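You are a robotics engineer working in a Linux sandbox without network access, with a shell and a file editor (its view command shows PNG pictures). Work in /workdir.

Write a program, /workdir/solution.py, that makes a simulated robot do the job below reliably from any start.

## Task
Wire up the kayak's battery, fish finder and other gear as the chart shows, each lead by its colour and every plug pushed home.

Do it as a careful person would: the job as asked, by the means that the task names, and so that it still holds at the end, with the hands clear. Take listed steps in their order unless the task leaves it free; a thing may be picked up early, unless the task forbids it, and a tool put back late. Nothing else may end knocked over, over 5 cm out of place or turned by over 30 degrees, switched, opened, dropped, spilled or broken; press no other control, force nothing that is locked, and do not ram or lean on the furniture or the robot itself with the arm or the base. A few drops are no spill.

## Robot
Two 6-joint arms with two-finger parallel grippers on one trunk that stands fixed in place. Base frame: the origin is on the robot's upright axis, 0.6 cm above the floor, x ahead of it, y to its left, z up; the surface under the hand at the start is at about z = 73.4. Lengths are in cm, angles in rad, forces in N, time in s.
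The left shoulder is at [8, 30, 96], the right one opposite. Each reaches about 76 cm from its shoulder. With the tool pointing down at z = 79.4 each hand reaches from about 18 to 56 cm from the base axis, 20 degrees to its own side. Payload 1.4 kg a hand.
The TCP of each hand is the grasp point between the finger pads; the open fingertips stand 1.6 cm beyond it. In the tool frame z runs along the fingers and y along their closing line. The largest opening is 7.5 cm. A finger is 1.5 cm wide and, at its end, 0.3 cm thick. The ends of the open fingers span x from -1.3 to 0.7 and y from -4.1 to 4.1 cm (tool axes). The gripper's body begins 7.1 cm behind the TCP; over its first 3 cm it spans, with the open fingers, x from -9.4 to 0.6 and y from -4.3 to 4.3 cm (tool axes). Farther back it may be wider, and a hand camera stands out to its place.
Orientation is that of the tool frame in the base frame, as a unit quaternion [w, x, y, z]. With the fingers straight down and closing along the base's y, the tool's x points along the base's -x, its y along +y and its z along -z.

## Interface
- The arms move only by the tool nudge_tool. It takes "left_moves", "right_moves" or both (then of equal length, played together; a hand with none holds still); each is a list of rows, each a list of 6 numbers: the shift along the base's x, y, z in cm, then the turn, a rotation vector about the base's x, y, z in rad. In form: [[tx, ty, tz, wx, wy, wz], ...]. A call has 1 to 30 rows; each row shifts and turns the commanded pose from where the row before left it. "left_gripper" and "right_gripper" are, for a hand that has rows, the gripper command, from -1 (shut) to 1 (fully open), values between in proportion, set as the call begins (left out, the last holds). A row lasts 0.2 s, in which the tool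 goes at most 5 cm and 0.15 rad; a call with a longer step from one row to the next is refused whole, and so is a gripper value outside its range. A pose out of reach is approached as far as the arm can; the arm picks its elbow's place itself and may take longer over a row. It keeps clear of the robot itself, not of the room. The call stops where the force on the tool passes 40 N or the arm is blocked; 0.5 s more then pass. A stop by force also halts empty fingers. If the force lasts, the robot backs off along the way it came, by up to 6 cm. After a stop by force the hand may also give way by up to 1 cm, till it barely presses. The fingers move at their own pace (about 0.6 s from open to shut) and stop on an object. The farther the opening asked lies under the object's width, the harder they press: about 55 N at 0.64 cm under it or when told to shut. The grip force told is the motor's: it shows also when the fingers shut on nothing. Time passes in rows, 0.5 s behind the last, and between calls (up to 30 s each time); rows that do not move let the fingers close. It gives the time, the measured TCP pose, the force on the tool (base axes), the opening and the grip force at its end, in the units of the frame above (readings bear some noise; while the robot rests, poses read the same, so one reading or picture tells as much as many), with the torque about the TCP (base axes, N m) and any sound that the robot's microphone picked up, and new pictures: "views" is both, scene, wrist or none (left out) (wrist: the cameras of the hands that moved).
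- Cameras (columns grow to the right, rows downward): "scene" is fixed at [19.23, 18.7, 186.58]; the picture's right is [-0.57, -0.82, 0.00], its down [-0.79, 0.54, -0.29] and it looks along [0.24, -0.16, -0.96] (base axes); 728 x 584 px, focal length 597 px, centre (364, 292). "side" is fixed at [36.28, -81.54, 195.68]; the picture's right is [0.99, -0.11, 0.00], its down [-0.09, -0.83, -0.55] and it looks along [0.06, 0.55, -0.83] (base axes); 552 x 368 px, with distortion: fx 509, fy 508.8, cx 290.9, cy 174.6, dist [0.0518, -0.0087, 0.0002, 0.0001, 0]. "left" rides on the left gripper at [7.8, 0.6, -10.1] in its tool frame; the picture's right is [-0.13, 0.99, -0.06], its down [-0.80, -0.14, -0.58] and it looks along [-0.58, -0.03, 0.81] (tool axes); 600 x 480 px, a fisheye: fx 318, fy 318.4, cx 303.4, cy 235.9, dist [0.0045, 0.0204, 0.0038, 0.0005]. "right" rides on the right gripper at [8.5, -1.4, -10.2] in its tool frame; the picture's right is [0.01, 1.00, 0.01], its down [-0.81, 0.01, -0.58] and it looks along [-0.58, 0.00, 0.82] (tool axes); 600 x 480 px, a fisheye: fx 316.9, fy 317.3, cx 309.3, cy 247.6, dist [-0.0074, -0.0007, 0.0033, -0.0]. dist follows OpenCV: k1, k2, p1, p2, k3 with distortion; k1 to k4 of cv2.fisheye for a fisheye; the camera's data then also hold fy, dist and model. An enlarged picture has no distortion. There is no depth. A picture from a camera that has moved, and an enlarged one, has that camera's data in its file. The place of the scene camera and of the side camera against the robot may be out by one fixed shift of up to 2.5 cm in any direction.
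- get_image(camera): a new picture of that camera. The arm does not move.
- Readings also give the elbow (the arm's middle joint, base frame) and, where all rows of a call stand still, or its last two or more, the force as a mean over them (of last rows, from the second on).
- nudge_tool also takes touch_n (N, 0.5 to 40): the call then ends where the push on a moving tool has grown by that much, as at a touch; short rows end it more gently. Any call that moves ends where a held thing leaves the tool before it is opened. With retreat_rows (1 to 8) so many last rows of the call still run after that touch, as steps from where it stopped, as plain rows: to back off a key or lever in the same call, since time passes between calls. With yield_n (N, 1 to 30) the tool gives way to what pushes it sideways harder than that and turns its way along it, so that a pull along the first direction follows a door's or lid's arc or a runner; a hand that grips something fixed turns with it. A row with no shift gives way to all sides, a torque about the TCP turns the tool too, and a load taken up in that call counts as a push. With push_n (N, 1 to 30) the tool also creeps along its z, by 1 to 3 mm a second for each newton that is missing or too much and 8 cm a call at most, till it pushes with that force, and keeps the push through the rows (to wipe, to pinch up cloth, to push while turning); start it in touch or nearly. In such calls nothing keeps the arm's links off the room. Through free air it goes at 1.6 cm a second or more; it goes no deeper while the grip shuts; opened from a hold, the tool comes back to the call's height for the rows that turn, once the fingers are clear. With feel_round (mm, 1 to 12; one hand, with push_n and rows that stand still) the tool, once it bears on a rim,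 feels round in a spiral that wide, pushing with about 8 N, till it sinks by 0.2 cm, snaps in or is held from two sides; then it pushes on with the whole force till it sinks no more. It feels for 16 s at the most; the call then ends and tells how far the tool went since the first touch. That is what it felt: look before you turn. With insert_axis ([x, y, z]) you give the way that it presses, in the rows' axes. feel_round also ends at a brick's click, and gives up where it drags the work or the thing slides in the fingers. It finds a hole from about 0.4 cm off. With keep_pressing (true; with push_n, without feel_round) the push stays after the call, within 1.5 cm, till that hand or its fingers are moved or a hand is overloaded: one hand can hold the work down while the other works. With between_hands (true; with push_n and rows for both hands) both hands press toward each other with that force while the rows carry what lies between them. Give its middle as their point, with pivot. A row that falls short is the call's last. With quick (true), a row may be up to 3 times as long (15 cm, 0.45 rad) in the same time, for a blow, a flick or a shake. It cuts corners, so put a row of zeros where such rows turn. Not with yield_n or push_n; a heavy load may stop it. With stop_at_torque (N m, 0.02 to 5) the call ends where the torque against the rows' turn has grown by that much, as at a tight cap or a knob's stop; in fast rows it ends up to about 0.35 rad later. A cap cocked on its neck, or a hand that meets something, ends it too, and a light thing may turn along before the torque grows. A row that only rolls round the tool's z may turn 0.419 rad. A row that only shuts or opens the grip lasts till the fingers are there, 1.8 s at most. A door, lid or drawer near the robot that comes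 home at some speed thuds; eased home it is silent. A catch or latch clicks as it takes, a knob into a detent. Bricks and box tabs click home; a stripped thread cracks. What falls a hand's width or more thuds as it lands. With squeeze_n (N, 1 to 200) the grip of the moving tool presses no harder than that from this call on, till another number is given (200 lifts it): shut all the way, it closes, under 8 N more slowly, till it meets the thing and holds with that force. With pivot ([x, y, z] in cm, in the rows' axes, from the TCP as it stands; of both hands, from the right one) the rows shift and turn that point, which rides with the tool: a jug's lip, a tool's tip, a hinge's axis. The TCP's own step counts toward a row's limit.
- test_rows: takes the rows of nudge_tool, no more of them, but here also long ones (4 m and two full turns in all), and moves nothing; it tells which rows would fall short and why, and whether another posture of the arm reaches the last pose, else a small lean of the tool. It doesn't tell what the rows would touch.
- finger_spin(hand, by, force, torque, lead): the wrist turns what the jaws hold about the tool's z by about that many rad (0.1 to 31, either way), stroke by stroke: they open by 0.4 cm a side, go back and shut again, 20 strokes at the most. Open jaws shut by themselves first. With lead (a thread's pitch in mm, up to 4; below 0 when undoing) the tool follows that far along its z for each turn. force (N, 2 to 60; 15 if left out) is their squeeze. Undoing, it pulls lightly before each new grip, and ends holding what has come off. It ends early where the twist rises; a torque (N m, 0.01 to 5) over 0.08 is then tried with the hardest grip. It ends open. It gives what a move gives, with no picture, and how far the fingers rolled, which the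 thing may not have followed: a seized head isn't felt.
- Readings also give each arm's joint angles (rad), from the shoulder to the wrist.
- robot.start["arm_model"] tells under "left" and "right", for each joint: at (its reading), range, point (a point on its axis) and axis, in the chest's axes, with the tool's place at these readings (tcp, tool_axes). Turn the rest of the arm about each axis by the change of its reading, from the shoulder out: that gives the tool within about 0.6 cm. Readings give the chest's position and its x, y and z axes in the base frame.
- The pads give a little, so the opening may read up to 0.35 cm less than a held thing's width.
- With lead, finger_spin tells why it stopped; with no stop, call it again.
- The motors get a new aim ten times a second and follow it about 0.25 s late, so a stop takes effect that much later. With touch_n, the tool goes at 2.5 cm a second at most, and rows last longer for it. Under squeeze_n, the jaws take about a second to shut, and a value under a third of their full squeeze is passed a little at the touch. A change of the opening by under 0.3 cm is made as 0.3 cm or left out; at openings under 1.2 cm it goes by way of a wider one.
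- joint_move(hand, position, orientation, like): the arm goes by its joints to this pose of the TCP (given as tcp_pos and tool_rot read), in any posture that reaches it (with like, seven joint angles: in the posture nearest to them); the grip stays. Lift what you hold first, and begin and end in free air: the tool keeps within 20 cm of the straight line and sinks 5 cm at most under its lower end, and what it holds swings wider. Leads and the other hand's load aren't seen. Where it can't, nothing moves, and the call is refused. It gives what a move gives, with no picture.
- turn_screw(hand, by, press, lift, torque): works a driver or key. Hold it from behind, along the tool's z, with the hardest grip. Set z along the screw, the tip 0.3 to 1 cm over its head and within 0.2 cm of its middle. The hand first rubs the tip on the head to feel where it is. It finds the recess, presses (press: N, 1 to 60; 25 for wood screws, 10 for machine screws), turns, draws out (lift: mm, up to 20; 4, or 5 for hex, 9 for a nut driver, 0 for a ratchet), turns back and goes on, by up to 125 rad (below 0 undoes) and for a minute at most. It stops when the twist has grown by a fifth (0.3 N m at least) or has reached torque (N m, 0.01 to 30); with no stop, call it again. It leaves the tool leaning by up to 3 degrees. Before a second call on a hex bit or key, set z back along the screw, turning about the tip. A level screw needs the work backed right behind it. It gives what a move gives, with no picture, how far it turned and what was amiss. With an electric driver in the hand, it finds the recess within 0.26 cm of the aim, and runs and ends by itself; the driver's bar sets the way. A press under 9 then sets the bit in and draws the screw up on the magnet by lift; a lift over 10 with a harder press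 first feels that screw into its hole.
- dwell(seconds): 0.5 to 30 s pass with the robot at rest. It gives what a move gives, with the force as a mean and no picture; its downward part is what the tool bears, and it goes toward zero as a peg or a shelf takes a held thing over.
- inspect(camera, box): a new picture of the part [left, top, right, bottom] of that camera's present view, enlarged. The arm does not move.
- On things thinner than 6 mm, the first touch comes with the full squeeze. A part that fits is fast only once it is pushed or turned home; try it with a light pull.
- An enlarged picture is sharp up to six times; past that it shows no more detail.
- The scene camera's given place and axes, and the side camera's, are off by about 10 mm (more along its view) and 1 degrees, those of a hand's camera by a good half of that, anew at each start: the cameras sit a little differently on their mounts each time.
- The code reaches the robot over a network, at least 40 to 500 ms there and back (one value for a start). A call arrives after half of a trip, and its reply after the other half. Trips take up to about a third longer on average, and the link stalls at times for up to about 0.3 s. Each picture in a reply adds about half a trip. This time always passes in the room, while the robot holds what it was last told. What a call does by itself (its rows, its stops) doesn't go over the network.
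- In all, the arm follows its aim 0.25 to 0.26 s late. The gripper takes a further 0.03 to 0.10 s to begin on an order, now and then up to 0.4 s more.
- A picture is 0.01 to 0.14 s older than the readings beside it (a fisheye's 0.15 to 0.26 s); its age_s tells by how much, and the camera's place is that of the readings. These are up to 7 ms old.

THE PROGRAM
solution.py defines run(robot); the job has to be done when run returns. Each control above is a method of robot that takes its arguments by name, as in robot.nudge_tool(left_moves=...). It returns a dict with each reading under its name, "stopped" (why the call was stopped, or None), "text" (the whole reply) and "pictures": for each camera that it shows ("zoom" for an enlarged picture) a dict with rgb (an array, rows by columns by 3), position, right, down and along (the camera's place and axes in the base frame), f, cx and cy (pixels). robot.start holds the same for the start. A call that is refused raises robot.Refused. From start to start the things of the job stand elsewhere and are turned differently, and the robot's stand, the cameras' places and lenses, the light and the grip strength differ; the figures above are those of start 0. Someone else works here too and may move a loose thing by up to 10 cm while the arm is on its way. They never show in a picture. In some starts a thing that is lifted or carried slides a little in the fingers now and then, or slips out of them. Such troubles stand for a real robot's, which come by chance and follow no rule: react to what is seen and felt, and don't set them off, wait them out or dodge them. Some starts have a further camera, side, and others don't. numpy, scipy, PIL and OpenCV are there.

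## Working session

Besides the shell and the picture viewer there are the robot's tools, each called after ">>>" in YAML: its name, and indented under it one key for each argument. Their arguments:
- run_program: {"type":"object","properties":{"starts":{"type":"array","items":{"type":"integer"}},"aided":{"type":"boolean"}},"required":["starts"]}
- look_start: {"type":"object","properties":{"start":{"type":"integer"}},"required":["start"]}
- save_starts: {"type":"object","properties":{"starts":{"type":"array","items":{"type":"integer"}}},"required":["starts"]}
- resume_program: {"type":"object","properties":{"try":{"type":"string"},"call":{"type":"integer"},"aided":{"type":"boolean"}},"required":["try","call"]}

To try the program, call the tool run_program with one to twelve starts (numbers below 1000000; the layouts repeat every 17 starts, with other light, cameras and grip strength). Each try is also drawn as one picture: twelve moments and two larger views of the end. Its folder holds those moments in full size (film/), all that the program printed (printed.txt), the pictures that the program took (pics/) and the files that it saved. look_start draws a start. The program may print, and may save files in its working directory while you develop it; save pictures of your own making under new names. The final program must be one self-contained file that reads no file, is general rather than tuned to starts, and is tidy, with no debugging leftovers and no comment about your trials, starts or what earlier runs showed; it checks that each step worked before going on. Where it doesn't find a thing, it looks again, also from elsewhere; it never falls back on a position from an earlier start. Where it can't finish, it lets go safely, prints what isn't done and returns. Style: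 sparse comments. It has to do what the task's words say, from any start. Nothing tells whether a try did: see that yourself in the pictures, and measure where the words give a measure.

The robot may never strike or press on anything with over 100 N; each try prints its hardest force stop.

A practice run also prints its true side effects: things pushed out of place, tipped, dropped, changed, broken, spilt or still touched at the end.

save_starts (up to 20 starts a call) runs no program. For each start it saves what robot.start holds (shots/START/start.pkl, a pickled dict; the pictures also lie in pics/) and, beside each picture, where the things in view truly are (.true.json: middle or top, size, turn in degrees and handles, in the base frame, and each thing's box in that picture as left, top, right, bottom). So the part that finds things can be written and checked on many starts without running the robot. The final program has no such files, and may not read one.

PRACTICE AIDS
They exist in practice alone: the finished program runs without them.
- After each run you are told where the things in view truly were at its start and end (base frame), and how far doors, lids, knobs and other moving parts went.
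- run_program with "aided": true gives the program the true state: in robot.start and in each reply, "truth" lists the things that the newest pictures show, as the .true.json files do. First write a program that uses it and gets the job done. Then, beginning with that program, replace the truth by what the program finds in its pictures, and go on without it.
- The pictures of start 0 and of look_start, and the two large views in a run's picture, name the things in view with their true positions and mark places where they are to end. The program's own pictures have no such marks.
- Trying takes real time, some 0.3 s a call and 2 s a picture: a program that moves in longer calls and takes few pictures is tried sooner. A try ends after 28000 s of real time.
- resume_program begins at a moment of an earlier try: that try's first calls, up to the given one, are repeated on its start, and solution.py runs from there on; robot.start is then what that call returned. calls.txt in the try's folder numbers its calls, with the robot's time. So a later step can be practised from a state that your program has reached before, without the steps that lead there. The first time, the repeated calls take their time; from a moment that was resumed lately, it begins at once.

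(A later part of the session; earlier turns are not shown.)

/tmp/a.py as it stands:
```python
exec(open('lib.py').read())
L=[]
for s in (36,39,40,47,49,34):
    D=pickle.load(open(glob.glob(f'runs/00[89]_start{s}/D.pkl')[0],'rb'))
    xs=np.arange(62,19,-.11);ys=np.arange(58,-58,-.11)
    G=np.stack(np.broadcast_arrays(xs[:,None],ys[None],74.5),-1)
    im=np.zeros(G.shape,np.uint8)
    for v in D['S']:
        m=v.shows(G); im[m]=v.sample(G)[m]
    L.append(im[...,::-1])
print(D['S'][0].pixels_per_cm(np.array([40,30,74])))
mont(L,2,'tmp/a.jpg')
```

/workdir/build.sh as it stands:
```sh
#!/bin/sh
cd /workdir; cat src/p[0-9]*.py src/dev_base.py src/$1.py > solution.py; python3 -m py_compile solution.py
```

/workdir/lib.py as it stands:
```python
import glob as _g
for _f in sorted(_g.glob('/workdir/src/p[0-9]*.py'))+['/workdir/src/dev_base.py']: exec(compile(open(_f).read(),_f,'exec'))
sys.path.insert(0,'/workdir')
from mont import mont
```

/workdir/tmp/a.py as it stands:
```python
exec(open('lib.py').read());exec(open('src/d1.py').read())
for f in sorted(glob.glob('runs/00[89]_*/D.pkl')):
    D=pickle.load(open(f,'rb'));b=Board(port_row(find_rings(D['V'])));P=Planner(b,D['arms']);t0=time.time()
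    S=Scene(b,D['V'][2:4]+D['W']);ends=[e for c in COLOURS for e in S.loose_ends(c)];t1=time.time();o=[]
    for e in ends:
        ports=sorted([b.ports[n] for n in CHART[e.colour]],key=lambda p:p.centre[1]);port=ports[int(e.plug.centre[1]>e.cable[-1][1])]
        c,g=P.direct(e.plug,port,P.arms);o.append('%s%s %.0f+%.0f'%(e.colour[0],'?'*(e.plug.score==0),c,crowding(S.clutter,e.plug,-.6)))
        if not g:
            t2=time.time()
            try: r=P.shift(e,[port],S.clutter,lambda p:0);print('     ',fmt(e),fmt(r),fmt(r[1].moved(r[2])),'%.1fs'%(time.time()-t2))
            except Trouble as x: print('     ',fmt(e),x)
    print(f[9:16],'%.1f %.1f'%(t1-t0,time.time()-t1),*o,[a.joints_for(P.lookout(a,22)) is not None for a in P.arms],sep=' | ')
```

View /workdir/start0/pics/000_scene.png

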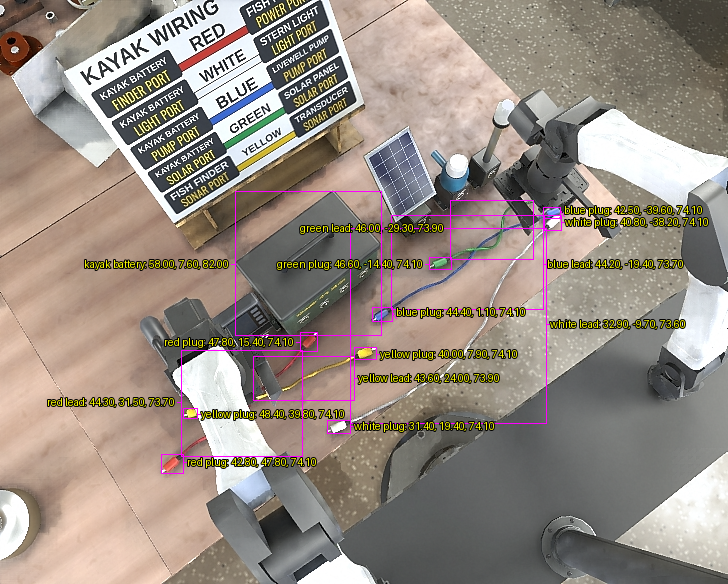

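```bash
cd /workdir && sed -i "s/'?'\*(e.plug.score==0)/'?'*int(e.plug.score==0)/" tmp/a.py && time python3 tmp/a.py
```

```text
start34 | 6.9 0.8 | r 14+16 | r 5+0 | w 5+0 | w 2+2 | b 2+32 | b 4+15 | g 2+0 | g 4+0 | y 8+0 | y 6+16 | [True, True]
start35 | 6.8 0.8 | r 5+0 | r? 1+0 | w 5+0 | w 14+0 | b 4+24 | b 9+39 | g 3+32 | g 5+0 | [True, True]
start36 | 6.8 0.9 | r 6+0 | r 4+0 | w 5+0 | w 8+0 | b 4+0 | b 7+0 | g 3+0 | g 9+16 | y 2+1 | y 1+0 | [True, True]
      g[ 43.2 -16.8  74.6] y118 r-0 s0.76 n42 (G(r l15 r0 rev) g[ 43.2 -16.8  74.6] y118 r-0 s0.76 turn-23) g[ 45.7 -21.2  74.6] y95 r-0 s0.76 0.2s
start37 | 6.5 1.0 | r 9+0 | r 4+0 | w 3+0 | w 5+0 | b 4+0 | b 2+0 | g inf+0 | g 6+0 | y 4+0 | y 5+0 | [True, True]
      r[34.9 39.9 74.8] y139 r0 s0.80 n44 (G(l l15 r0 rev) r[34.9 39.9 74.8] y139 r0 s0.80 turn-68) r[44.1 32.2 74.8] y72 r0 s0.80 0.3s
      y[32.4 32.8 74.8] y128 r-1 s0.76 n45 (G(l l15 r0 rev) y[32.4 32.8 74.8] y128 r-1 s0.76 turn-45) y[37.1 31.1 74.8] y83 r-1 s0.76 0.2s
start38 | 6.5 1.4 | r inf+0 | r 20+14 | w 5+7 | w 11+0 | b 4+0 | b 1+0 | g 5+16 | g 5+0 | y inf+0 | y 2+0 | [True, True]
      r[47.3 21.4 75.4] y-87 r-1 s0.78 n45 (G(l l15 r11) r[47.3 21.4 75.4] y-87 r-1 s0.78 turn23) r[46.4 26.3 75.4] y-64 r-1 s0.78 0.7s
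      w[ 29.5 -13.9  75.4] y-158 r1 s0.76 n82 (G(r l15 r0 rev) w~[ 32.9 -12.1  74.9] y-158 r0 s0.00 turn90) w~[ 40.9 -12.1  74.9] y-68 r0 s0.00 1.2s
start39 | 6.5 2.7 | r inf+0 | r 3+0 | w 15+0 | w inf+31 | b 5+0 | b 4+5 | g 9+32 | g 4+0 | y 2+0 | y 1+26 | [True, True]
      w[45.3  7.  74.8] y91 r-3 s0.72 n82 (G(r l0 r-20) w[45.3  7.  74.8] y91 r-3 s0.72 turn0) w[39.3 -3.4 74.8] y91 r-3 s0.72 0.8s
      b[ 46.8 -48.3  74.8] y-93 r1 s0.70 n54 (G(r l0 r20) b[ 46.8 -48.3  74.8] y-93 r1 s0.70 turn0) b[ 40.7 -43.1  74.8] y-93 r1 s0.70 1.4s
      b[43.7 -8.7 74.8] y155 r-1 s0.62 n55 (G(r l15 r-20) b~[ 47.2 -18.5  74.4] y81 r0 s0.00 turn0) b~[ 38.7 -33.2  74.4] y81 r0 s0.00 1.9s
start40 | 6.8 4.9 | r 6+0 | r 5+0 | w 2+0 | w inf+0 | b inf+0 | b inf+16 | g 3+0 | g 1+0 | y 1+0 | y 2+32 | [True, True]
      r[49.1 38.3 73.1] y107 r1 s0.78 n44 (G(l l15 r0) r~[50.6 34.9 72.7] y103 r0 s0.00 turn-23) r~[48.1 30.5 72.7] y81 r0 s0.00 0.2s
      r[52.   7.4 73.1] y-89 r1 s0.71 n44 (G(l l15 r-11 rev) r~[51.9 13.4 72.6] y-97 r0 s0.00 turn0) r~[47.9 20.3 72.6] y-97 r0 s0.00 1.2s
      w[ 41.8 -29.8  73.2] y-122 r3 s0.74 n81 (G(r l15 r0 rev) w[ 41.8 -29.8  73.2] y-122 r3 s0.74 turn45) w[ 40.9 -24.8  73.2] y-77 r3 s0.74 0.2s
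      b[50.  -1.  73.1] y100 r1 s0.71 n54 (G(l l15 r20 rev) b~[50.9 -4.7 72.7] y95 r0 s0.00 turn-23) b~[39.7 -8.8 72.7] y73 r0 s0.00 1.4s
start41 | 6.5 3.7 | r inf+8 | r inf+32 | w 8+33 | w inf+0 | b 6+0 | b inf+6 | g 11+0 | g 6+0 | y 5+0 | y 2+2 | [True, True]
      r[35.2 35.1 74.6] y125 r-0 s0.77 n45 (G(l l15 r0 rev) r[35.2 35.1 74.6] y125 r-0 s0.77 turn-45) r[37.7 30.7 74.6] y80 r-0 s0.77 0.2s
      w[ 25.7 -29.8  74.6] y-99 r-0 s0.78 n82 (G(r l15 r0) w[ 25.7 -29.8  74.6] y-99 r-0 s0.78 turn45) w[ 34.9 -22.1  74.6] y-54 r-0 s0.78 0.7s
      g[ 35.8 -33.6  74.6] y-132 r2 s0.72 n43 (G(r l15 r0 rev) g[ 35.8 -33.6  74.6] y-132 r2 s0.72 turn45) g[ 34.9 -28.6  74.6] y-87 r2 s0.72 0.4s
      g[45.6 -5.1 74.6] y98 r-0 s0.65 n43 (G(r l35 r-20) g~[ 46.  -13.1  74.1] y65 r0 s0.00 turn-23) g~[ 38.  -13.1  74.1] y43 r0 s0.00 1.0s
start42 | 6.9 3.1 | r inf+0 | r 15+0 | w 4+0 | w inf+0 | b 3+0 | b 4+0 | g inf+0 | g inf+16 | y 4+17 | y 1+0 | [True, True]
      w[ 29.3 -17.5  74.2] y-75 r-1 s0.76 n82 (G(l l15 r0) w~[ 29.1 -13.6  73.8] y-91 r0 s0.00 turn23) w~[ 36.6 -10.8  73.8] y-69 r0 s0.00 3.2s
      g[ 51.7 -42.4  74.2] y-37 r2 s0.71 n43 (G(r l0 r11) g~[ 48.5 -40.2  73.7] y-30 r0 s0.00 turn-23) g~[ 41.  -42.9  73.7] y-52 r0 s0.00 0.8s
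start43 | 6.1 4.7 | r 4+0 | r 8+32 | w 8+0 | w inf+0 | b 7+0 | b 6+0 | g 6+32 | g inf+30 | y 10+0 | y 2+32 | [True, True]
      w[47.  20.7 74.6] y79 r0 s0.81 n82 (G(l l15 r-11) w[47.  20.7 74.6] y79 r0 s0.81 turn0) w[42.  20.7 74.6] y79 r0 s0.81 1.0s
      g[ 48.1 -38.6  74.6] y-75 r-1 s0.69 n43 (G(r l35 r11) g~[ 46.9 -32.6  74.2] y-80 r0 s0.00 turn-23) g~[ 38.9 -32.6  74.2] y-103 r0 s0.00 1.2s
start44 | 6.4 3.0 | r 8+0 | r 1+0 | w 7+0 | w inf+0 | b 4+0 | b 8+0 | g 8+0 | g inf+0 | y 2+0 | y 2+0 | [True, True]
start45 | 6.3 0.9 | r 4+0 | r 5+0 | w 5+10 | w 7+0 | b 6+0 | b 2+0 | g 8+0 | g 2+0 | y 2+48 | y 5+22 | [True, True]
      r[50.9 18.1 74. ] y-93 r0 s0.00 n34 (G(l l0 r11) r~[51.2 21.8 73.6] y-103 r0 s0.00 turn0) r~[38.1 32.7 73.6] y-103 r0 s0.00 0.8s
      w[ 34.9 -19.2  74. ] y-122 r0 s0.83 n83 (G(l l15 r0) w~[40.7 -2.9 73.5] y-100 r0 s0.00 turn-23) w~[38.2  1.5 73.5] y-122 r0 s0.00 7.2s
start46 | 6.8 8.9 | r 4+0 | r? inf+16 | w inf+32 | w? 7+0 | b 4+0 | b 2+0 | g 4+4 | g 2+0 | y 3+0 | y 5+10 | [True, True]
start47 | 6.7 0.8 | r 16+34 | r 7+32 | w 6+0 | w? 7+0 | b 4+0 | b 2+0 | g 4+32 | g 4+20 | y 7+0 | y 2+32 | [True, True]
      r[44.9 38.6 74.8] y104 r-0 s0.75 n45 (G(l l15 r0) r~[46.2 35.  74.3] y104 r0 s0.00 turn-23) r~[34.9 30.9 74.3] y81 r0 s0.00 0.4s
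      r[47.   6.1 74.8] y-92 r-0 s0.72 n44 (G(l l0 r0 rev) r~[46.7 30.4 74.3] y-95 r0 s0.00 turn-45) r~[37.5 38.2 74.3] y-140 r0 s0.00 0.5s
start48 | 6.4 1.7 | r inf+16 | r inf+32 | w 6+32 | w 8+0 | b 1+0 | b 5+0 | g 4+0 | g 2+21 | y 2+32 | y 1+0 | [True, True]
      w[ 24.3 -24.2  74. ] y-121 r1 s0.73 n81 (G(r l0 r0 rev) w[ 24.3 -24.2  74. ] y-121 r1 s0.73 turn68) w[ 40.3 -18.4  74. ] y-54 r1 s0.73 1.1s
      y[35.6 42.  74. ] y140 r1 s0.84 n44 (G(l l15 r0 rev) y[35.6 42.  74. ] y140 r1 s0.84 turn-45) y[40.3 40.2 74. ] y95 r1 s0.84 0.2s
      y[34.5 13.2 74. ] y-130 r0 s0.78 n44 (G(l l15 r0 rev) y[34.5 13.2 74. ] y-130 r0 s0.78 turn45) y[35.9 21.1 74. ] y-85 r0 s0.78 0.3s
start49 | 6.9 2.5 | r 9+28 | r 9+32 | w 5+25 | w inf+0 | b 5+42 | b 2+0 | g 4+0 | g 10+0 | y inf+0 | y inf+0 | [True, True]
      y[40.  26.5 74.2] y103 r1 s0.66 n45 (G(l l35 r0 rev) y~[41.3 22.8 73.7] y108 r0 s0.00 turn-23) y~[38.8 18.5 73.7] y86 r0 s0.00 1.0s
start50 | 6.6 1.9 | r 7+15 | r 14+48 | w 5+0 | w 6+0 | b 3+0 | b 5+32 | g 4+0 | g 2+0 | y 7+0 | y inf+16 | [True, True]
real	2m41.216s
user	2m41.254s
sys	0m1.379s
```

```bash
cd /workdir && ./build.sh d1 && wc solution.py
```

```text
 1647  9612 83970 solution.py
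```

>>> run_program:
  starts: [36,37,45]

```text
start 36: the program ran to its end; ended at 1219 s after 643 calls; force stops 0; side effects: none; picture: runs/018_start36/film.png
truly, at the start (base frame, cm): white lead middle [37.1, 11.4, 74.7]; white plug middle [29.2, 40.4, 75.1], turned -1.0 degrees; white plug middle [45.0, -17.6, 75.1], turned 3.0 degrees; blue lead middle [36.7, -14.0, 74.7]; blue plug middle [32.2, 6.0, 75.1], turned 168.0 degrees; blue plug middle [39.5, -34.4, 75.1], turned 154.0 degrees; yellow lead middle [36.8, 30.5, 74.7]; yellow plug middle [37.9, 46.9, 75.1], turned -18.0 degrees; yellow plug middle [37.7, 14.0, 75.1], turned -148.0 degrees; green lead middle [47.7, -26.2, 74.7]; green plug middle [47.5, -10.2, 75.1], turned -23.0 degrees; green plug middle [48.3, -42.1, 75.1], turned 14.0 degrees; red lead middle [39.7, 22.8, 74.9]; red plug middle [42.5, 37.8, 75.1], turned -118.0 degrees; red plug middle [43.4, 7.8, 75.1], turned 27.0 degrees; kayak battery middle [54.9, -1.2, 83.1], turned -81.0 degrees
truly, at the end (base frame, cm): white lead middle [36.9, 11.4, 74.7]; white plug middle [29.2, 40.4, 75.1], turned 43.0 degrees; white plug middle [45.1, -17.5, 75.1], turned 4.0 degrees; blue lead middle [41.2, -19.4, 76.8]; blue plug middle [47.3, -4.9, 78.7], turned 0.0 degrees; blue plug middle [50.2, -27.2, 78.7], turned -87.0 degrees; yellow lead middle [39.8, 22.9, 76.6]; yellow plug middle [46.8, 35.3, 78.7], turned -86.0 degrees; yellow plug middle [38.9, 6.6, 75.1], turned -176.0 degrees; green lead middle [39.7, -15.5, 77.1]; green plug middle [39.1, -23.1, 75.2], turned -173.0 degrees; green plug middle [50.0, -17.6, 78.8], turned -79.0 degrees; red lead middle [38.7, 12.3, 77.7]; red plug middle [47.6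, 19.7, 78.8], turned -121.0 degrees; red plug middle [45.9, 4.6, 78.7], turned 121.0 degrees; kayak battery middle [54.9, -1.2, 83.1], turned -81.0 degrees

start 37: the program ran to its end; ended at 1242 s after 628 calls; force stops 0; side effects: none; picture: runs/018_start37/film.png
truly, at the start (base frame, cm): white lead middle [38.4, -14.8, 74.5]; white plug middle [41.6, 15.0, 74.9], turned 18.0 degrees; white plug middle [35.5, -44.4, 74.9], turned -176.0 degrees; blue lead middle [40.6, -31.2, 74.5]; blue plug middle [40.5, -10.7, 74.9], turned -7.0 degrees; blue plug middle [41.7, -51.7, 74.9], turned 170.0 degrees; yellow lead middle [35.2, 14.2, 74.5]; yellow plug middle [39.1, 29.9, 74.9], turned -126.0 degrees; yellow plug middle [34.5, -2.1, 74.9], turned -83.0 degrees; green lead middle [48.8, -31.5, 74.5]; green plug middle [43.7, -16.6, 74.9], turned -123.0 degrees; green plug middle [49.9, -47.1, 74.9], turned 74.0 degrees; red lead middle [44.7, 26.5, 74.5]; red plug middle [52.0, 39.7, 74.9], turned -56.0 degrees; red plug middle [47.1, 11.4, 74.9], turned -129.0 degrees; kayak battery middle [60.6, -8.2, 82.8], turned -88.0 degrees
truly, at the end (base frame, cm): white lead middle [41.7, -20.3, 75.3]; white plug middle [40.9, 9.4, 74.9], turned -7.0 degrees; white plug middle [52.5, -44.2, 78.5], turned 114.0 degrees; blue lead middle [43.8, -23.5, 76.6]; blue plug middle [52.8, -10.8, 78.4], turned -35.0 degrees; blue plug middle [52.4, -36.1, 78.5], turned -178.0 degrees; yellow lead middle [42.3, 21.4, 77.0]; yellow plug middle [51.0, 26.3, 78.5], turned -65.0 degrees; yellow plug middle [50.8, 15.9, 78.4], turned 145.0 degrees; green lead middle [44.3, -20.4, 77.6]; green plug middle [52.9, -15.4, 78.5], turned -116.0 degrees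; green plug middle [52.3, -26.7, 78.5], turned 94.0 degrees; red lead middle [38.9, 3.8, 76.2]; red plug middle [33.8, 17.2, 74.9], turned -3.0 degrees; red plug middle [52.5, -1.4, 78.5], turned -178.0 degrees; kayak battery middle [60.6, -8.2, 82.8], turned -88.0 degrees

start 45: the program ran to its end; ended at 1169 s after 597 calls; force stops 0; side effects: none; picture: runs/018_start45/film.png
truly, at the start (base frame, cm): white lead middle [33.5, -6.2, 74.4]; white plug middle [41.9, 21.8, 74.8], turned -180.0 degrees; white plug middle [26.7, -34.9, 74.8], turned 105.0 degrees; blue lead middle [35.4, -31.9, 74.5]; blue plug middle [39.8, -11.8, 74.8], turned 133.0 degrees; blue plug middle [29.5, -51.5, 74.8], turned -137.0 degrees; yellow lead middle [45.0, 27.5, 74.4]; yellow plug middle [49.0, 43.1, 74.8], turned -149.0 degrees; yellow plug middle [43.8, 11.2, 74.8], turned -9.0 degrees; green lead middle [37.1, -35.8, 74.4]; green plug middle [33.3, -20.2, 74.8], turned 176.0 degrees; green plug middle [37.5, -51.8, 74.8], turned -93.0 degrees; red lead middle [30.9, 18.1, 74.4]; red plug middle [37.1, 33.1, 74.8], turned -72.0 degrees; red plug middle [29.2, 1.6, 74.8], turned 176.0 degrees; kayak battery middle [54.3, -7.1, 83.2], turned -99.0 degrees
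truly, at the end (base frame, cm): white lead middle [25.5, -26.6, 75.2]; white plug middle [27.0, 0.3, 74.8], turned -4.0 degrees; white plug middle [42.6, -42.9, 78.7], turned -13.0 degrees; blue lead middle [36.0, -20.3, 76.7]; blue plug middle [45.6, -8.2, 78.6], turned -47.0 degrees; blue plug middle [42.9, -35.0, 78.6], turned 175.0 degrees; yellow lead middle [37.6, 23.0, 77.8]; yellow plug middle [46.6, 27.4, 78.6], turned 44.0 degrees; yellow plug middle [45.9, 17.2, 78.8], turned -97.0 degrees; green lead middle [36.0, -17.8, 77.2]; green plug middle [44.8, -13.1, 78.6], turned -18.0 degrees; green plug middle [43.6, -25.5, 78.6], turned -97.0 degrees; red lead middle [37.6, 7.2, 77.1]; red plug middle [45.7, 11.7, 78.6], turned 33.0 degrees; red plug middle [47.1, 1.5, 78.6], turned 165.0 degrees; kayak battery middle [54.3, -7.1, 83.2], turned -99.0 degrees
```

```bash
cd /workdir && grep -v '   ends' runs/018_start45/printed.txt | cut -c1-330 | head -150
```

```text
scale 1.0501976995575026
[27] LOOK cpu9
seated []
[31] examine L r[35.4 33.3 74.9] y52 r-2 s0.66 -> ( r[35.5 33.4 74.8] y53 r3 s0.84 ) 
[33] take G(l l45 r0) r[35.5 33.4 74.8] y53 r3 s0.84 -> r[-0.48  0.    1.55] y-180 r44 s0.75 w1.33
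   ring [-0.05  0.  ] r0.89 sh0.99 [41] line_up L r[-0.48  0.    1.55] y-180 r44 s0.75 fish finder POWER 1.00 -> r[-0.49  0.02  1.47] y-180 r44 s0.64 
   ring [ 0.1  -0.06] r0.88 sh0.32 push tilt-0 roll0 [ 0.1   0.14 -0.05] 2N:0.33,0.06,0.11 6N:0.83,0.21,0.24 10N:1.47,0.30,0.28 heard: snap 4N:1.27,0.27,-0.01 1N:1.22,0.21,0.01 HOME
[55] LOOK cpu16
seated [0.5011164301803177]
[58] examine R b[ 28.3 -51.3  75. ] y-97 r1 s0.68 -> ( b[ 28.4 -51.4  74.9] y-96 r2 s0.91 ) 
[60] take G(r l45 r0) b[ 28.4 -51.4  74.9] y-96 r2 s0.91 -> b[-0.41  0.    1.63] y-180 r44 s0.77 w1.33
   ring [-0.    0.06] r0.89 sh0.92 [67] line_up R b[-0.41  0.    1.63] y-180 r44 s0.77 livewell pump PUMP -1.00 -> b[-0.46  0.1   1.79] y176 r50 s0.65 
   ring [-0.04  0.05] r0.88 sh0.28 push tilt-0 roll-0 [-0.   -0.01  0.05] 5N:0.26,-0.04,0.19 12N:0.39,0.06,0.31 3N:0.05,0.06,-0.34 0N:0.10,0.05,-0.33 MISS
   ring [0.01 0.08] r0.89 sh1.00 [79] line_up R b[-0.46  0.1   1.79] y176 r50 s0.65 livewell pump PUMP -1.00 -> b[-0.43  0.14  1.77] y175 r49 s0.64 
   ring None push tilt-0 roll-0 [ 0.01 -0.03 -0.08] 3N:0.22,0.02,0.09 13N:0.36,0.02,0.19 17N:0.46,0.11,0.28 20N:0.54,0.11,0.36 22N:0.61,0.12,0.42 25N:0.67,0.13,0.47 0N:0.24,0.07,-0.32 0N:0.23,0.09,-0.31 MISS
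   ring [ 0.05 -0.06] r0.89 sh1.00 [95] line_up R b[-0.43  0.14  1.77] y175 r49 s0.64 livewell pump PUMP -1.00 -> b[-0.48  0.15  1.87] y175 r49 s0.59 
   ring [-0.04  0.31] r0.88 sh0.22 push tilt-0 roll0 [0.28 0.07 0.19] 4N:0.35,0.03,0.22 11N:0.48,0.05,0.32 16N:0.56,0.12,0.41 20N:0.66,0.15,0.48 21N:0.74,0.14,0.51 24N:0.81,0.23,0.48 2N:0.33,0.02,-0.47 1N:0.31,-0.04,-0.52 MISS
   ring [-0.06  0.04] r0.89 sh1.00 [111] line_up R b[-0.48  0.15  1.87] y175 r49 s0.59 livewell pump PUMP -1.00 -> b[-0.45  0.17  1.87] y175 r48 s0.59 
   ring None push tilt0 roll0 [ 0.11 -0.13  0.03] 5N:0.36,-0.04,0.24 13N:0.52,0.05,0.34 18N:0.62,0.06,0.41 20N:0.70,0.08,0.47 22N:0.77,0.11,0.45 24N:0.90,0.14,0.36 1N:0.40,0.05,-0.41 0N:0.41,0.03,-0.39 MISS
   ring [ 0.03 -0.02] r0.89 sh1.00 [127] line_up R b[-0.45  0.17  1.87] y175 r48 s0.59 livewell pump PUMP -1.00 -> b[-0.54  0.19  1.98] y174 r44 s0.60 
   ring None push tilt-0 roll0 [-0.1  -0.02 -0.06] 4N:0.56,0.09,0.46 13N:0.71,0.12,0.48 17N:0.85,0.18,0.43 20N:0.92,0.18,0.50 22N:1.01,0.20,0.55 26N:1.15,0.22,0.42 3N:0.59,0.25,-0.34 -0N:0.46,0.18,-0.43 MISS
   ring [0.01 0.01] r0.89 sh0.94 [143] line_up R b[-0.54  0.19  1.98] y174 r44 s0.60 livewell pump PUMP -1.00 -> b[-0.58  0.2   1.97] y175 r38 s0.53 
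   ring None push tilt2 roll0 [-0.11 -0.09  0.04] 4N:0.64,-0.01,0.52 12N:0.81,0.06,0.24 18N:0.92,0.07,0.32 21N:1.02,0.12,0.31 24N:1.15,0.13,0.29 26N:1.25,0.16,0.30 4N:0.63,0.01,-0.42 1N:0.60,0.01,-0.47 MISS
TROUBLE the blue plug does not go into livewell pump PUMP
[163] LOOK cpu22
seated [0.4643462583841294]
[166] examine L r[ 23.5 -10.3  75. ] y-110 r-1 s0.66 -> ( r[ 23.8 -10.5  74.9] y-111 r-0 s0.85 ) 
[169] take G(l l45 r0) r[ 23.8 -10.5  74.9] y-111 r-0 s0.85 -> r[-0.37  0.    1.61] y-180 r45 s0.70 w1.33
   ring [ 0.1  -0.06] r0.88 sh0.51 [176] line_up L r[-0.37  0.    1.61] y-180 r45 s0.70 battery FINDER -1.00 -> r[-0.42  0.04  1.64] y-179 r44 s0.69 
   ring [-0.09 -0.02] r0.88 sh0.28 push tilt4 roll-0 [ 0.19 -0.11  0.05] 4N:0.31,-0.03,0.11 8N:0.68,0.13,0.25 14N:0.97,0.25,0.29 16N:1.11,0.35,0.36 19N:1.22,0.43,0.42 22N:1.64,0.48,0.50 heard: snap 6N:1.21,0.19,0.03 2N:1.18,0.10,0.08 HOME
[194] LOOK cpu29
seated [0.43544517684241896, 0.620859128671984]
[198] examine R w[ 25.5 -34.8  75. ] y-87 r-1 s0.74 -> ( w[ 25.5 -34.9  75. ] y-89 r0 s0.87 ) 
[200] take G(r l45 r0) w[ 25.5 -34.9  75. ] y-89 r0 s0.87 -> w[-0.44  0.    1.51] y-180 r44 s0.68 w1.33
[207] line_up R w[-0.44  0.    1.51] y-180 r44 s0.68 stern light LIGHT -1.00 !!
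TROUBLE there is no clear way
[211] LOOK cpu34
seated [0.5083842998710141, 0.5553812095754137]
[214] examine R g[ 31.9 -20.   75. ] y108 r1 s0.68 -> ( g[ 32.  -20.   74.8] y109 r1 s0.81 ) 
[216] take G(r l42 r0) g[ 32.  -20.   74.8] y109 r1 s0.81 -> g[-0.57  0.    1.42] y-180 r40 s0.46 w1.33
   ring [0.01 0.  ] r0.88 sh0.43    ring [-0.02  0.09] r0.88 sh1.00 [223] line_up R g[-0.57  0.    1.42] y-180 r40 s0.46 battery SOLAR 1.00 -> g[-0.4   0.01  1.48] y179 r42 s0.57 
   ring [ 0.06 -0.1 ] r0.88 sh0.21 push tilt6 roll0 [-0.03 -0.    0.07] 5N:0.21,-0.03,0.08 10N:0.54,-0.10,0.19 17N:0.75,-0.19,0.23 21N:0.87,-0.22,0.28 20N:0.99,-0.27,0.36 22N:1.44,-0.27,0.53 heard: snap 8N:1.07,-0.21,0.08 3N:1.02,-0.17,0.11 HOME
[244] LOOK cpu40
seated [0.46490155401361355, 0.5683991968120714, None]
[247] examine R g[ 29.7 -35.5  75. ] y-93 r-1 s0.69 -> ( g[ 29.8 -35.5  74.9] y-92 r-4 s0.77 ) 
TROUBLE the green plug cannot be taken as it lies
[249] LOOK cpu44
seated [0.43676121106872234, 0.5952485130637833, None]
[252] shift g[ 29.8 -35.5  75. ] y-92 r-0 s0.67 n41 (solar panel SOLAR) -> (G(r l15 r0) g[ 29.8 -35.5  75. ] y-92 r-0 s0.67 turn23) g[ 35.9 -30.3  75. ] y-70 r-0 s0.67
[252] examine R g[ 29.8 -35.5  75. ] y-92 r-0 s0.67 -> ( g[ 29.8 -35.6  74.9] y-92 r-4 s0.77 ) 
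[254] take G(r l15 r0) g[ 29.8 -35.6  74.9] y-92 r-4 s0.77 -> g[0.12 0.   0.95] y180 r16 s0.73 w1.41
[265] LOOK cpu49
seated [0.527096891375999, 0.582636283966561, 0.4094305956448157]
[268] examine R g[ 34.3 -32.3  75. ] y-64 r0 s0.65 -> ( g[ 34.3 -32.4  75. ] y-66 r-2 s0.77 ) 
[270] take G(r l48 r0) g[ 34.3 -32.4  75. ] y-66 r-2 s0.77 -> g[-0.42  0.    1.54] y-180 r47 s0.69 w1.37
   ring [-0.01  0.05] r0.89 sh0.90 [277] line_up R g[-0.42  0.    1.54] y-180 r47 s0.69 solar panel SOLAR -1.00 -> g[-0.34  0.07  1.54] y175 r52 s0.60 
   ring None push tilt-0 roll-0 [-0.05  0.03  0.  ] 4N:0.13,0.11,0.02 7N:0.35,0.12,0.15 14N:0.61,0.08,0.21 19N:0.79,0.05,0.27 22N:0.91,0.06,0.31 19N:1.30,0.05,0.43 heard: snap 11N:0.89,-0.08,-0.12 4N:0.86,-0.03,-0.08 HOME
[294] LOOK cpu54
seated [0.46921075766164855, 0.6240091642241155, 0.44251759573014715, 0.42755670747794117]
[297] examine R b[ 34.7 -35.9  75. ] y-33 r-1 s0.72 -> ( b[ 34.8 -36.3  75. ] y-33 r-4 s0.83 ) 
[299] take G(r l48 r0) b[ 34.8 -36.3  75. ] y-33 r-4 s0.83 -> b[-0.25  0.    1.56] y180 r48 s0.80 w1.33
   ring [-0.05 -0.03] r0.89 sh1.00 [306] line_up R b[-0.25  0.    1.56] y180 r48 s0.80 livewell pump PUMP -1.00 -> b[-0.09  0.06  1.53] y178 r52 s0.66 
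   ring [ 0.02 -0.09] r0.88 sh0.21 push tilt0 roll0 [-0.11 -0.   -0.09] 3N:0.00,0.10,-0.04 6N:0.20,0.14,0.09 2N:0.04,0.12,-0.11 1N:0.04,0.12,-0.08 MISS
   ring [0.02 0.04] r0.89 sh1.00 [318] line_up R b[-0.09  0.06  1.53] y178 r52 s0.66 livewell pump PUMP -1.00 -> b[-0.08  0.06  1.49] y175 r52 s0.68 
   ring [ 0.03 -0.09] r0.88 sh0.24 push tilt-0 roll0 [-0.07  0.1  -0.13] 3N:0.02,0.10,-0.05 8N:0.32,0.19,0.08 16N:0.60,0.20,0.13 18N:0.70,0.24,0.24 16N:1.02,0.25,0.28 heard: snap 8N:0.64,0.17,-0.19 4N:0.64,0.19,-0.12 HOME
[334] LOOK cpu59
seated [0.44366842096231873, 0.5941492704421005, None, None, 0.5075410306400308]
[337] shift b[40.5 -2.  75. ] y48 r1 s0.72 n60 (battery PUMP) -> (G(r l35 r0) b~[38.4 -5.3 74.5] y55 r0 s0.00 turn23) b~[34.6 -8.5 74.5] y78 r0 s0.00
[337] examine R b~[38.4 -5.3 74.5] y55 r0 s0.00 -> ( b~[38.5 -5.3 74.5] y55 r0 s1.10 ) 
[340] take G(r l35 r0) b~[38.5 -5.3 74.5] y55 r0 s1.10 -> b~[0.02 0.   1.24] y180 r35 s1.10 w0.30
[350] LOOK cpu64
seated [0.5719977520128523, 0.5840047992530439, 0.5486415099676767, 0.4040888274915721, 0.5053875008592524]
[354] shift b[36.1 -4.2 75. ] y56 r-1 s0.73 n62 (battery PUMP) -> (G(r l15 r0) b~[34.2 -7.6 74.6] y54 r0 s0.00 turn23) b~[26.2 -7.6 74.6] y77 r0 s0.00
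[354] examine R b~[34.2 -7.6 74.6] y54 r0 s0.00 -> ( b~[34.3 -7.6 74.6] y60 r0 s1.10 ) 
[357] take G(r l15 r0) b~[34.3 -7.6 74.6] y60 r0 s1.10 -> b~[0.03 0.   1.03] y-180 r15 s1.10 w0.30
[368] LOOK cpu69
seated [0.45991412596599457, 0.6064901919471267, None, 0.4471722748330494, 0.5240541926460542]
[372] examine R b[26.8 -3.9 75. ] y72 r-1 s0.73 -> ( b[26.9 -4.1 74.9] y75 r-0 s0.86 ) 
[375] take G(r l48 r0) b[26.9 -4.1 74.9] y75 r-0 s0.86 -> b[-0.45  0.    1.69] y180 r48 s0.81 w1.33
   ring [ 0.04 -0.03] r0.88 sh0.57 [382] line_up R b[-0.45  0.    1.69] y180 r48 s0.81 battery PUMP 1.00 -> b[-0.41  0.08  1.77] y176 r52 s0.61 
   ring None push tilt-0 roll-0 [ 0.07 -0.02  0.03] 3N:0.22,0.07,0.11 6N:0.64,-0.06,0.12 11N:0.92,-0.14,0.16 13N:1.18,-0.22,0.24 20N:1.53,-0.25,0.24 heard: snap 5N:1.25,-0.16,-0.04 2N:1.19,-0.12,-0.04 HOME
[399] LOOK cpu74
seated [0.4494165913810323, 0.5842277750377722, 0.5200561175566146, None, None, 0.47012580737309306]
[403] examine L y[46.8 43.  75. ] y80 r-2 s0.67 -> ( y[47.2 43.4 74.7] y86 r0 s0.82 ) 
[405] take G(l l45 r-12) y[47.2 43.4 74.7] y86 r0 s0.82 -> y[-0.17  0.    1.77] y180 r45 s0.38 w1.37
   ring [0.02 0.01] r0.89 sh1.00 [412] line_up L y[-0.17  0.    1.77] y180 r45 s0.38 transducer SONAR 1.00 -> y[0.14 0.07 1.77] y-180 r44 s0.76 
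   ring [ 0.09 -0.06] r0.90 sh0.40 push tilt-0 roll0 [ 0.01  0.01 -0.09] 2N:0.15,0.01,0.07 6N:0.65,0.07,0.32 10N:1.24,0.09,0.39 heard: snap 5N:0.99,0.05,0.01 2N:0.97,0.05,0.02 HOME
[426] LOOK cpu78
seated [0.5784180321689539, 0.513425715891832, 0.5857489005448213, 0.48872407015746666, 0.5435010728997444, 0.4206468600411473, 0.5396991908627199]
[429] shift y[43.4  9.  75. ] y-57 r1 s0.61 n51 (fish finder SONAR) -> (G(l l35 r11) y~[41.3 14.8 74.5] y-62 r0 s0.00 turn90) y~[45.3 37.4 74.5] y28 r0 s0.00
[429] examine L y~[41.3 14.8 74.5] y-62 r0 s0.00 -> ( y~[41.1 14.7 74.5] y-67 r0 s1.07 ) 
[432] take G(l l35 r11) y~[41.1 14.7 74.5] y-67 r0 s1.07 -> y~[0.33 0.   1.33] y-180 r35 s1.07 w0.23
[442] LOOK cpu82
seated [None, 0.46942611969081754, 0.5866184156330966, 0.6207452880968924, 0.4527924294773618, 0.4788124428311822, 0.5264134730654514]
[445] shift y[44.4 44.2 75. ] y20 r0 s0.00 n42 (fish finder SONAR) -> (G(l l15 r0) y~[40.9 42.9 74.5] y24 r0 s0.00 turn0) y~[40.  47.8 74.5] y24 r0 s0.00
[445] examine L y~[40.9 42.9 74.5] y24 r0 s0.00 !!
TROUBLE the yellow lead is not where it was seen
[447] LOOK cpu85
seated [0.5785870650761575, 0.4700747673254481, 0.5858533210818441, 0.5475186831250887, None, None, 0.5132926981891941]
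[450] examine L y[33.8 49.3 75. ] y74 r-4 s0.63 -> ( y[33.9 49.4 74.7] y73 r-1 s0.80 ) 
[452] take G(l l45 r0) y[33.9 49.4 74.7] y73 r-1 s0.80 -> y[-0.48  0.    1.49] y-180 r45 s0.64 w1.33
   ring [ 0.07 -0.05] r0.88 sh0.46    ring [ 0.05 -0.04] r0.88 sh0.79 [459] line_up L y[-0.48  0.    1.49] y-180 r45 s0.64 fish finder SONAR -1.00 -> y[-0.55  0.02  1.5 ] y-179 r43 s0.66 
   ring [ 0.   -0.03] r0.88 sh0.35 push tilt0 roll-0 [-0.2   0.06 -0.07] 3N:0.30,0.02,0.33 9N:0.74,0.11,0.41 16N:1.04,0.15,0.45 21N:1.20,0.20,0.52 21N:1.33,0.28,0.57 22N:1.63,0.28,0.64 heard: snap 7N:1.18,0.18,0.08 2N:1.15,0.14,0.13 HOME
[478] LOOK cpu88
seated [0.5770745887063514, 0.4937307790577472, 0.524800424673818, 0.5260958195973289, 0.49001728536397615, 0.4114257877000055, 0.4193961981436607, 0.5213791209505996]
[481] shift w[35.6 21.6 74.9] y106 r0 s0.63 n82 (battery LIGHT) -> (G(l l35 r0 rev) w~[37.5 15.7 74.5] y104 r0 s0.00 turn-23) w~[30.  13.  74.5] y81 r0 s0.00
[481] examine L w~[37.5 15.7 74.5] y104 r0 s0.00 -> ( w~[37.7 15.8 74.5] y104 r0 s0.85 ) 
TROUBLE the white lead cannot be taken there
[484] LOOK cpu91
seated [None, None, 0.4598336778105646, 0.6112428248564714, 0.584710193272534, None, 0.45740136378699014, 0.49838305181811693]
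[487] examine R w[ 25.1 -35.7  75. ] y-90 r-1 s0.71 -> ( w[ 25.1 -35.8  75. ] y-91 r1 s0.86 ) 
[489] take G(r l45 r0) w[ 25.1 -35.8  75. ] y-91 r1 s0.86 -> w[-0.45  0.    1.6 ] y-180 r44 s0.78 w1.33
[496] line_up R w[-0.45  0.    1.6 ] y-180 r44 s0.78 stern light LIGHT -1.00 !!
TROUBLE there is no clear way
[500] LOOK cpu94
seated [0.5979697418034358, 0.5133896806870186, 0.4277542782199942, 0.6198474863108426, 0.5641378891441764, None, None, 0.5242202409439879]
[503] examine R w[35.9 22.3 75. ] y81 r-1 s0.86 -> ( w[36.1 22.3 75. ] y96 r-0 s0.65 ) 
TROUBLE the white plug cannot be taken as it lies
[506] LOOK cpu96
seated [0.5572330461292294, 0.489294822564887, 0.505549785001231, 0.6288029605431669, 0.4997921329338018, 0.5378295992324744, 0.39392005364858507, 0.5698417973931448]
[510] shift w[36.  22.4 75. ] y95 r0 s0.87 n82 (battery LIGHT) -> (G(r l35 r0) w~[36.9 14.  74.5] y88 r0 s0.00 turn0) w~[28.9 14.  74.5] y88 r0 s0.00
[510] examine R w~[36.9 14.  74.5] y88 r0 s0.00 -> ( w~[37.1 14.  74.5] y94 r0 s0.79 ) 
TROUBLE the white lead cannot be taken there
[513] LOOK cpu99
seated [None, 0.5266646229644841, 0.4300740081356424, 0.5545272536006335, 0.5904262670036613, None, 0.41843473762059696, 0.5392417456964979]
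[517] shift w[ 24.6 -36.1  75. ] y-90 r-1 s0.74 n82 (stern light LIGHT) -> (G(r l0 r0) w[ 24.6 -36.1  75. ] y-90 r-1 s0.74 turn0) w[ 29.6 -36.1  75. ] y-90 r-1 s0.74
[517] examine R w[ 24.6 -36.1  75. ] y-90 r-1 s0.74 -> ( w[ 24.6 -36.1  74.9] y-93 r-1 s0.85 ) 
[519] take G(r l0 r0) w[ 24.6 -36.1  74.9] y-93 r-1 s0.85 -> w[-0.06  0.    0.96] y-180 r-1 s0.81 w1.37
[530] LOOK cpu103
seated [0.5187661601987967, 0.5239363906397232, 0.4300196476467863, 0.5591278914461402, 0.5270608763827047, None, None, 0.5030569509523471]
[533] examine R w[ 29.7 -36.2  75. ] y-94 r1 s0.79 -> ( w[ 29.7 -36.3  75. ] y-94 r-0 s0.86 ) 
[535] take G(r l45 r0) w[ 29.7 -36.3  75. ] y-94 r-0 s0.86 -> w[-0.49  0.    1.54] y-180 r45 s0.65 w1.33
   ring [-0.04  0.06] r0.89 sh1.00 [542] line_up R w[-0.49  0.    1.54] y-180 r45 s0.65 stern light LIGHT -1.00 -> w[-0.44  0.14  1.32] y176 r41 s0.59 
   ring [0.03 0.03] r0.88 sh0.32 push tilt4 roll0 [-0.09 -0.06  0.03] 6N:-0.00,-0.02,0.07 10N:0.13,0.03,0.18 2N:-0.00,0.17,-0.08 2N:-0.01,0.16,-0.08 MISS
   ring [0.05 0.04] r0.88 sh0.78 [554] line_up R w[-0.44  0.14  1.32] y176 r41 s0.59 stern light LIGHT -1.00 -> w[-0.45  0.06  1.52] y177 r44 s0.57 
   ring [-0.01 -0.04] r0.88 sh0.29 push tilt0 roll0 [-0.04 -0.03  0.05] 5N:0.29,0.15,0.22 8N:0.62,0.18,0.30 14N:0.83,0.25,0.39 19N:0.95,0.29,0.42 22N:1.10,0.30,0.47 21N:1.52,0.30,0.54 heard: snap 7N:1.06,0.30,0.01 2N:1.04,0.28,0.06 HOME
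[571] LOOK cpu106
seated [0.5597433194390585, 0.4676213613724354, 0.5093075607818383, 0.5787689477885656, 0.4832456029382765, 0.4312387929447769, 0.43385788878844417, 0.5338941098645974, 0.7454350453669958]
[574] shift w[34.9 10.1 75. ] y72 r-0 s0.82 n81 (battery LIGHT) -> (G(r l15 r0) w~[33.2  1.9 74.5] y79 r0 s0.00 turn0) w~[27.2 -8.5 74.5] y79 r0 s0.00
[574] examine R w~[33.2  1.9 74.5] y79 r0 s0.00 -> ( w~[33.3  1.9 74.5] y79 r0 s1.13 ) 
[577] take G(r l15 r0) w~[33.3  1.9 74.5] y79 r0 s1.13 !!
TROUBLE the fingers do not get down beside the white lead
[580] LOOK cpu109
seated [0.5575196460531424, 0.5463632885367092, 0.48980234563175606, 0.6172144416095504, 0.5939155565962198, None, 0.4035978697643776, 0.5349152772697953, 0.6907461991707253]
[584] shift w[34.7 10.2 75. ] y78 r0 s0.73 n80 (battery LIGHT) -> (G(r l15 r0) w~[32.5 -0.9 74.5] y76 r0 s0.00 turn23) w~[ 26.5 -11.3  74.5] y98 r0 s0.00
[584] examine R w~[32.5 -0.9 74.5] y76 r0 s0.00 -> ( w~[32.6 -0.9 74.5] y76 r0 s1.12 ) 
[587] take G(r l15 r0) w~[32.6 -0.9 74.5] y76 r0 s1.12 -> w~[0.01 0.   1.09] y-180 r15 s1.12 w0.34
DONE 9 cpu 111.749860475 real 1295.5880527496338
                                                                                                                                                                                                                                                                                                                                          
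```

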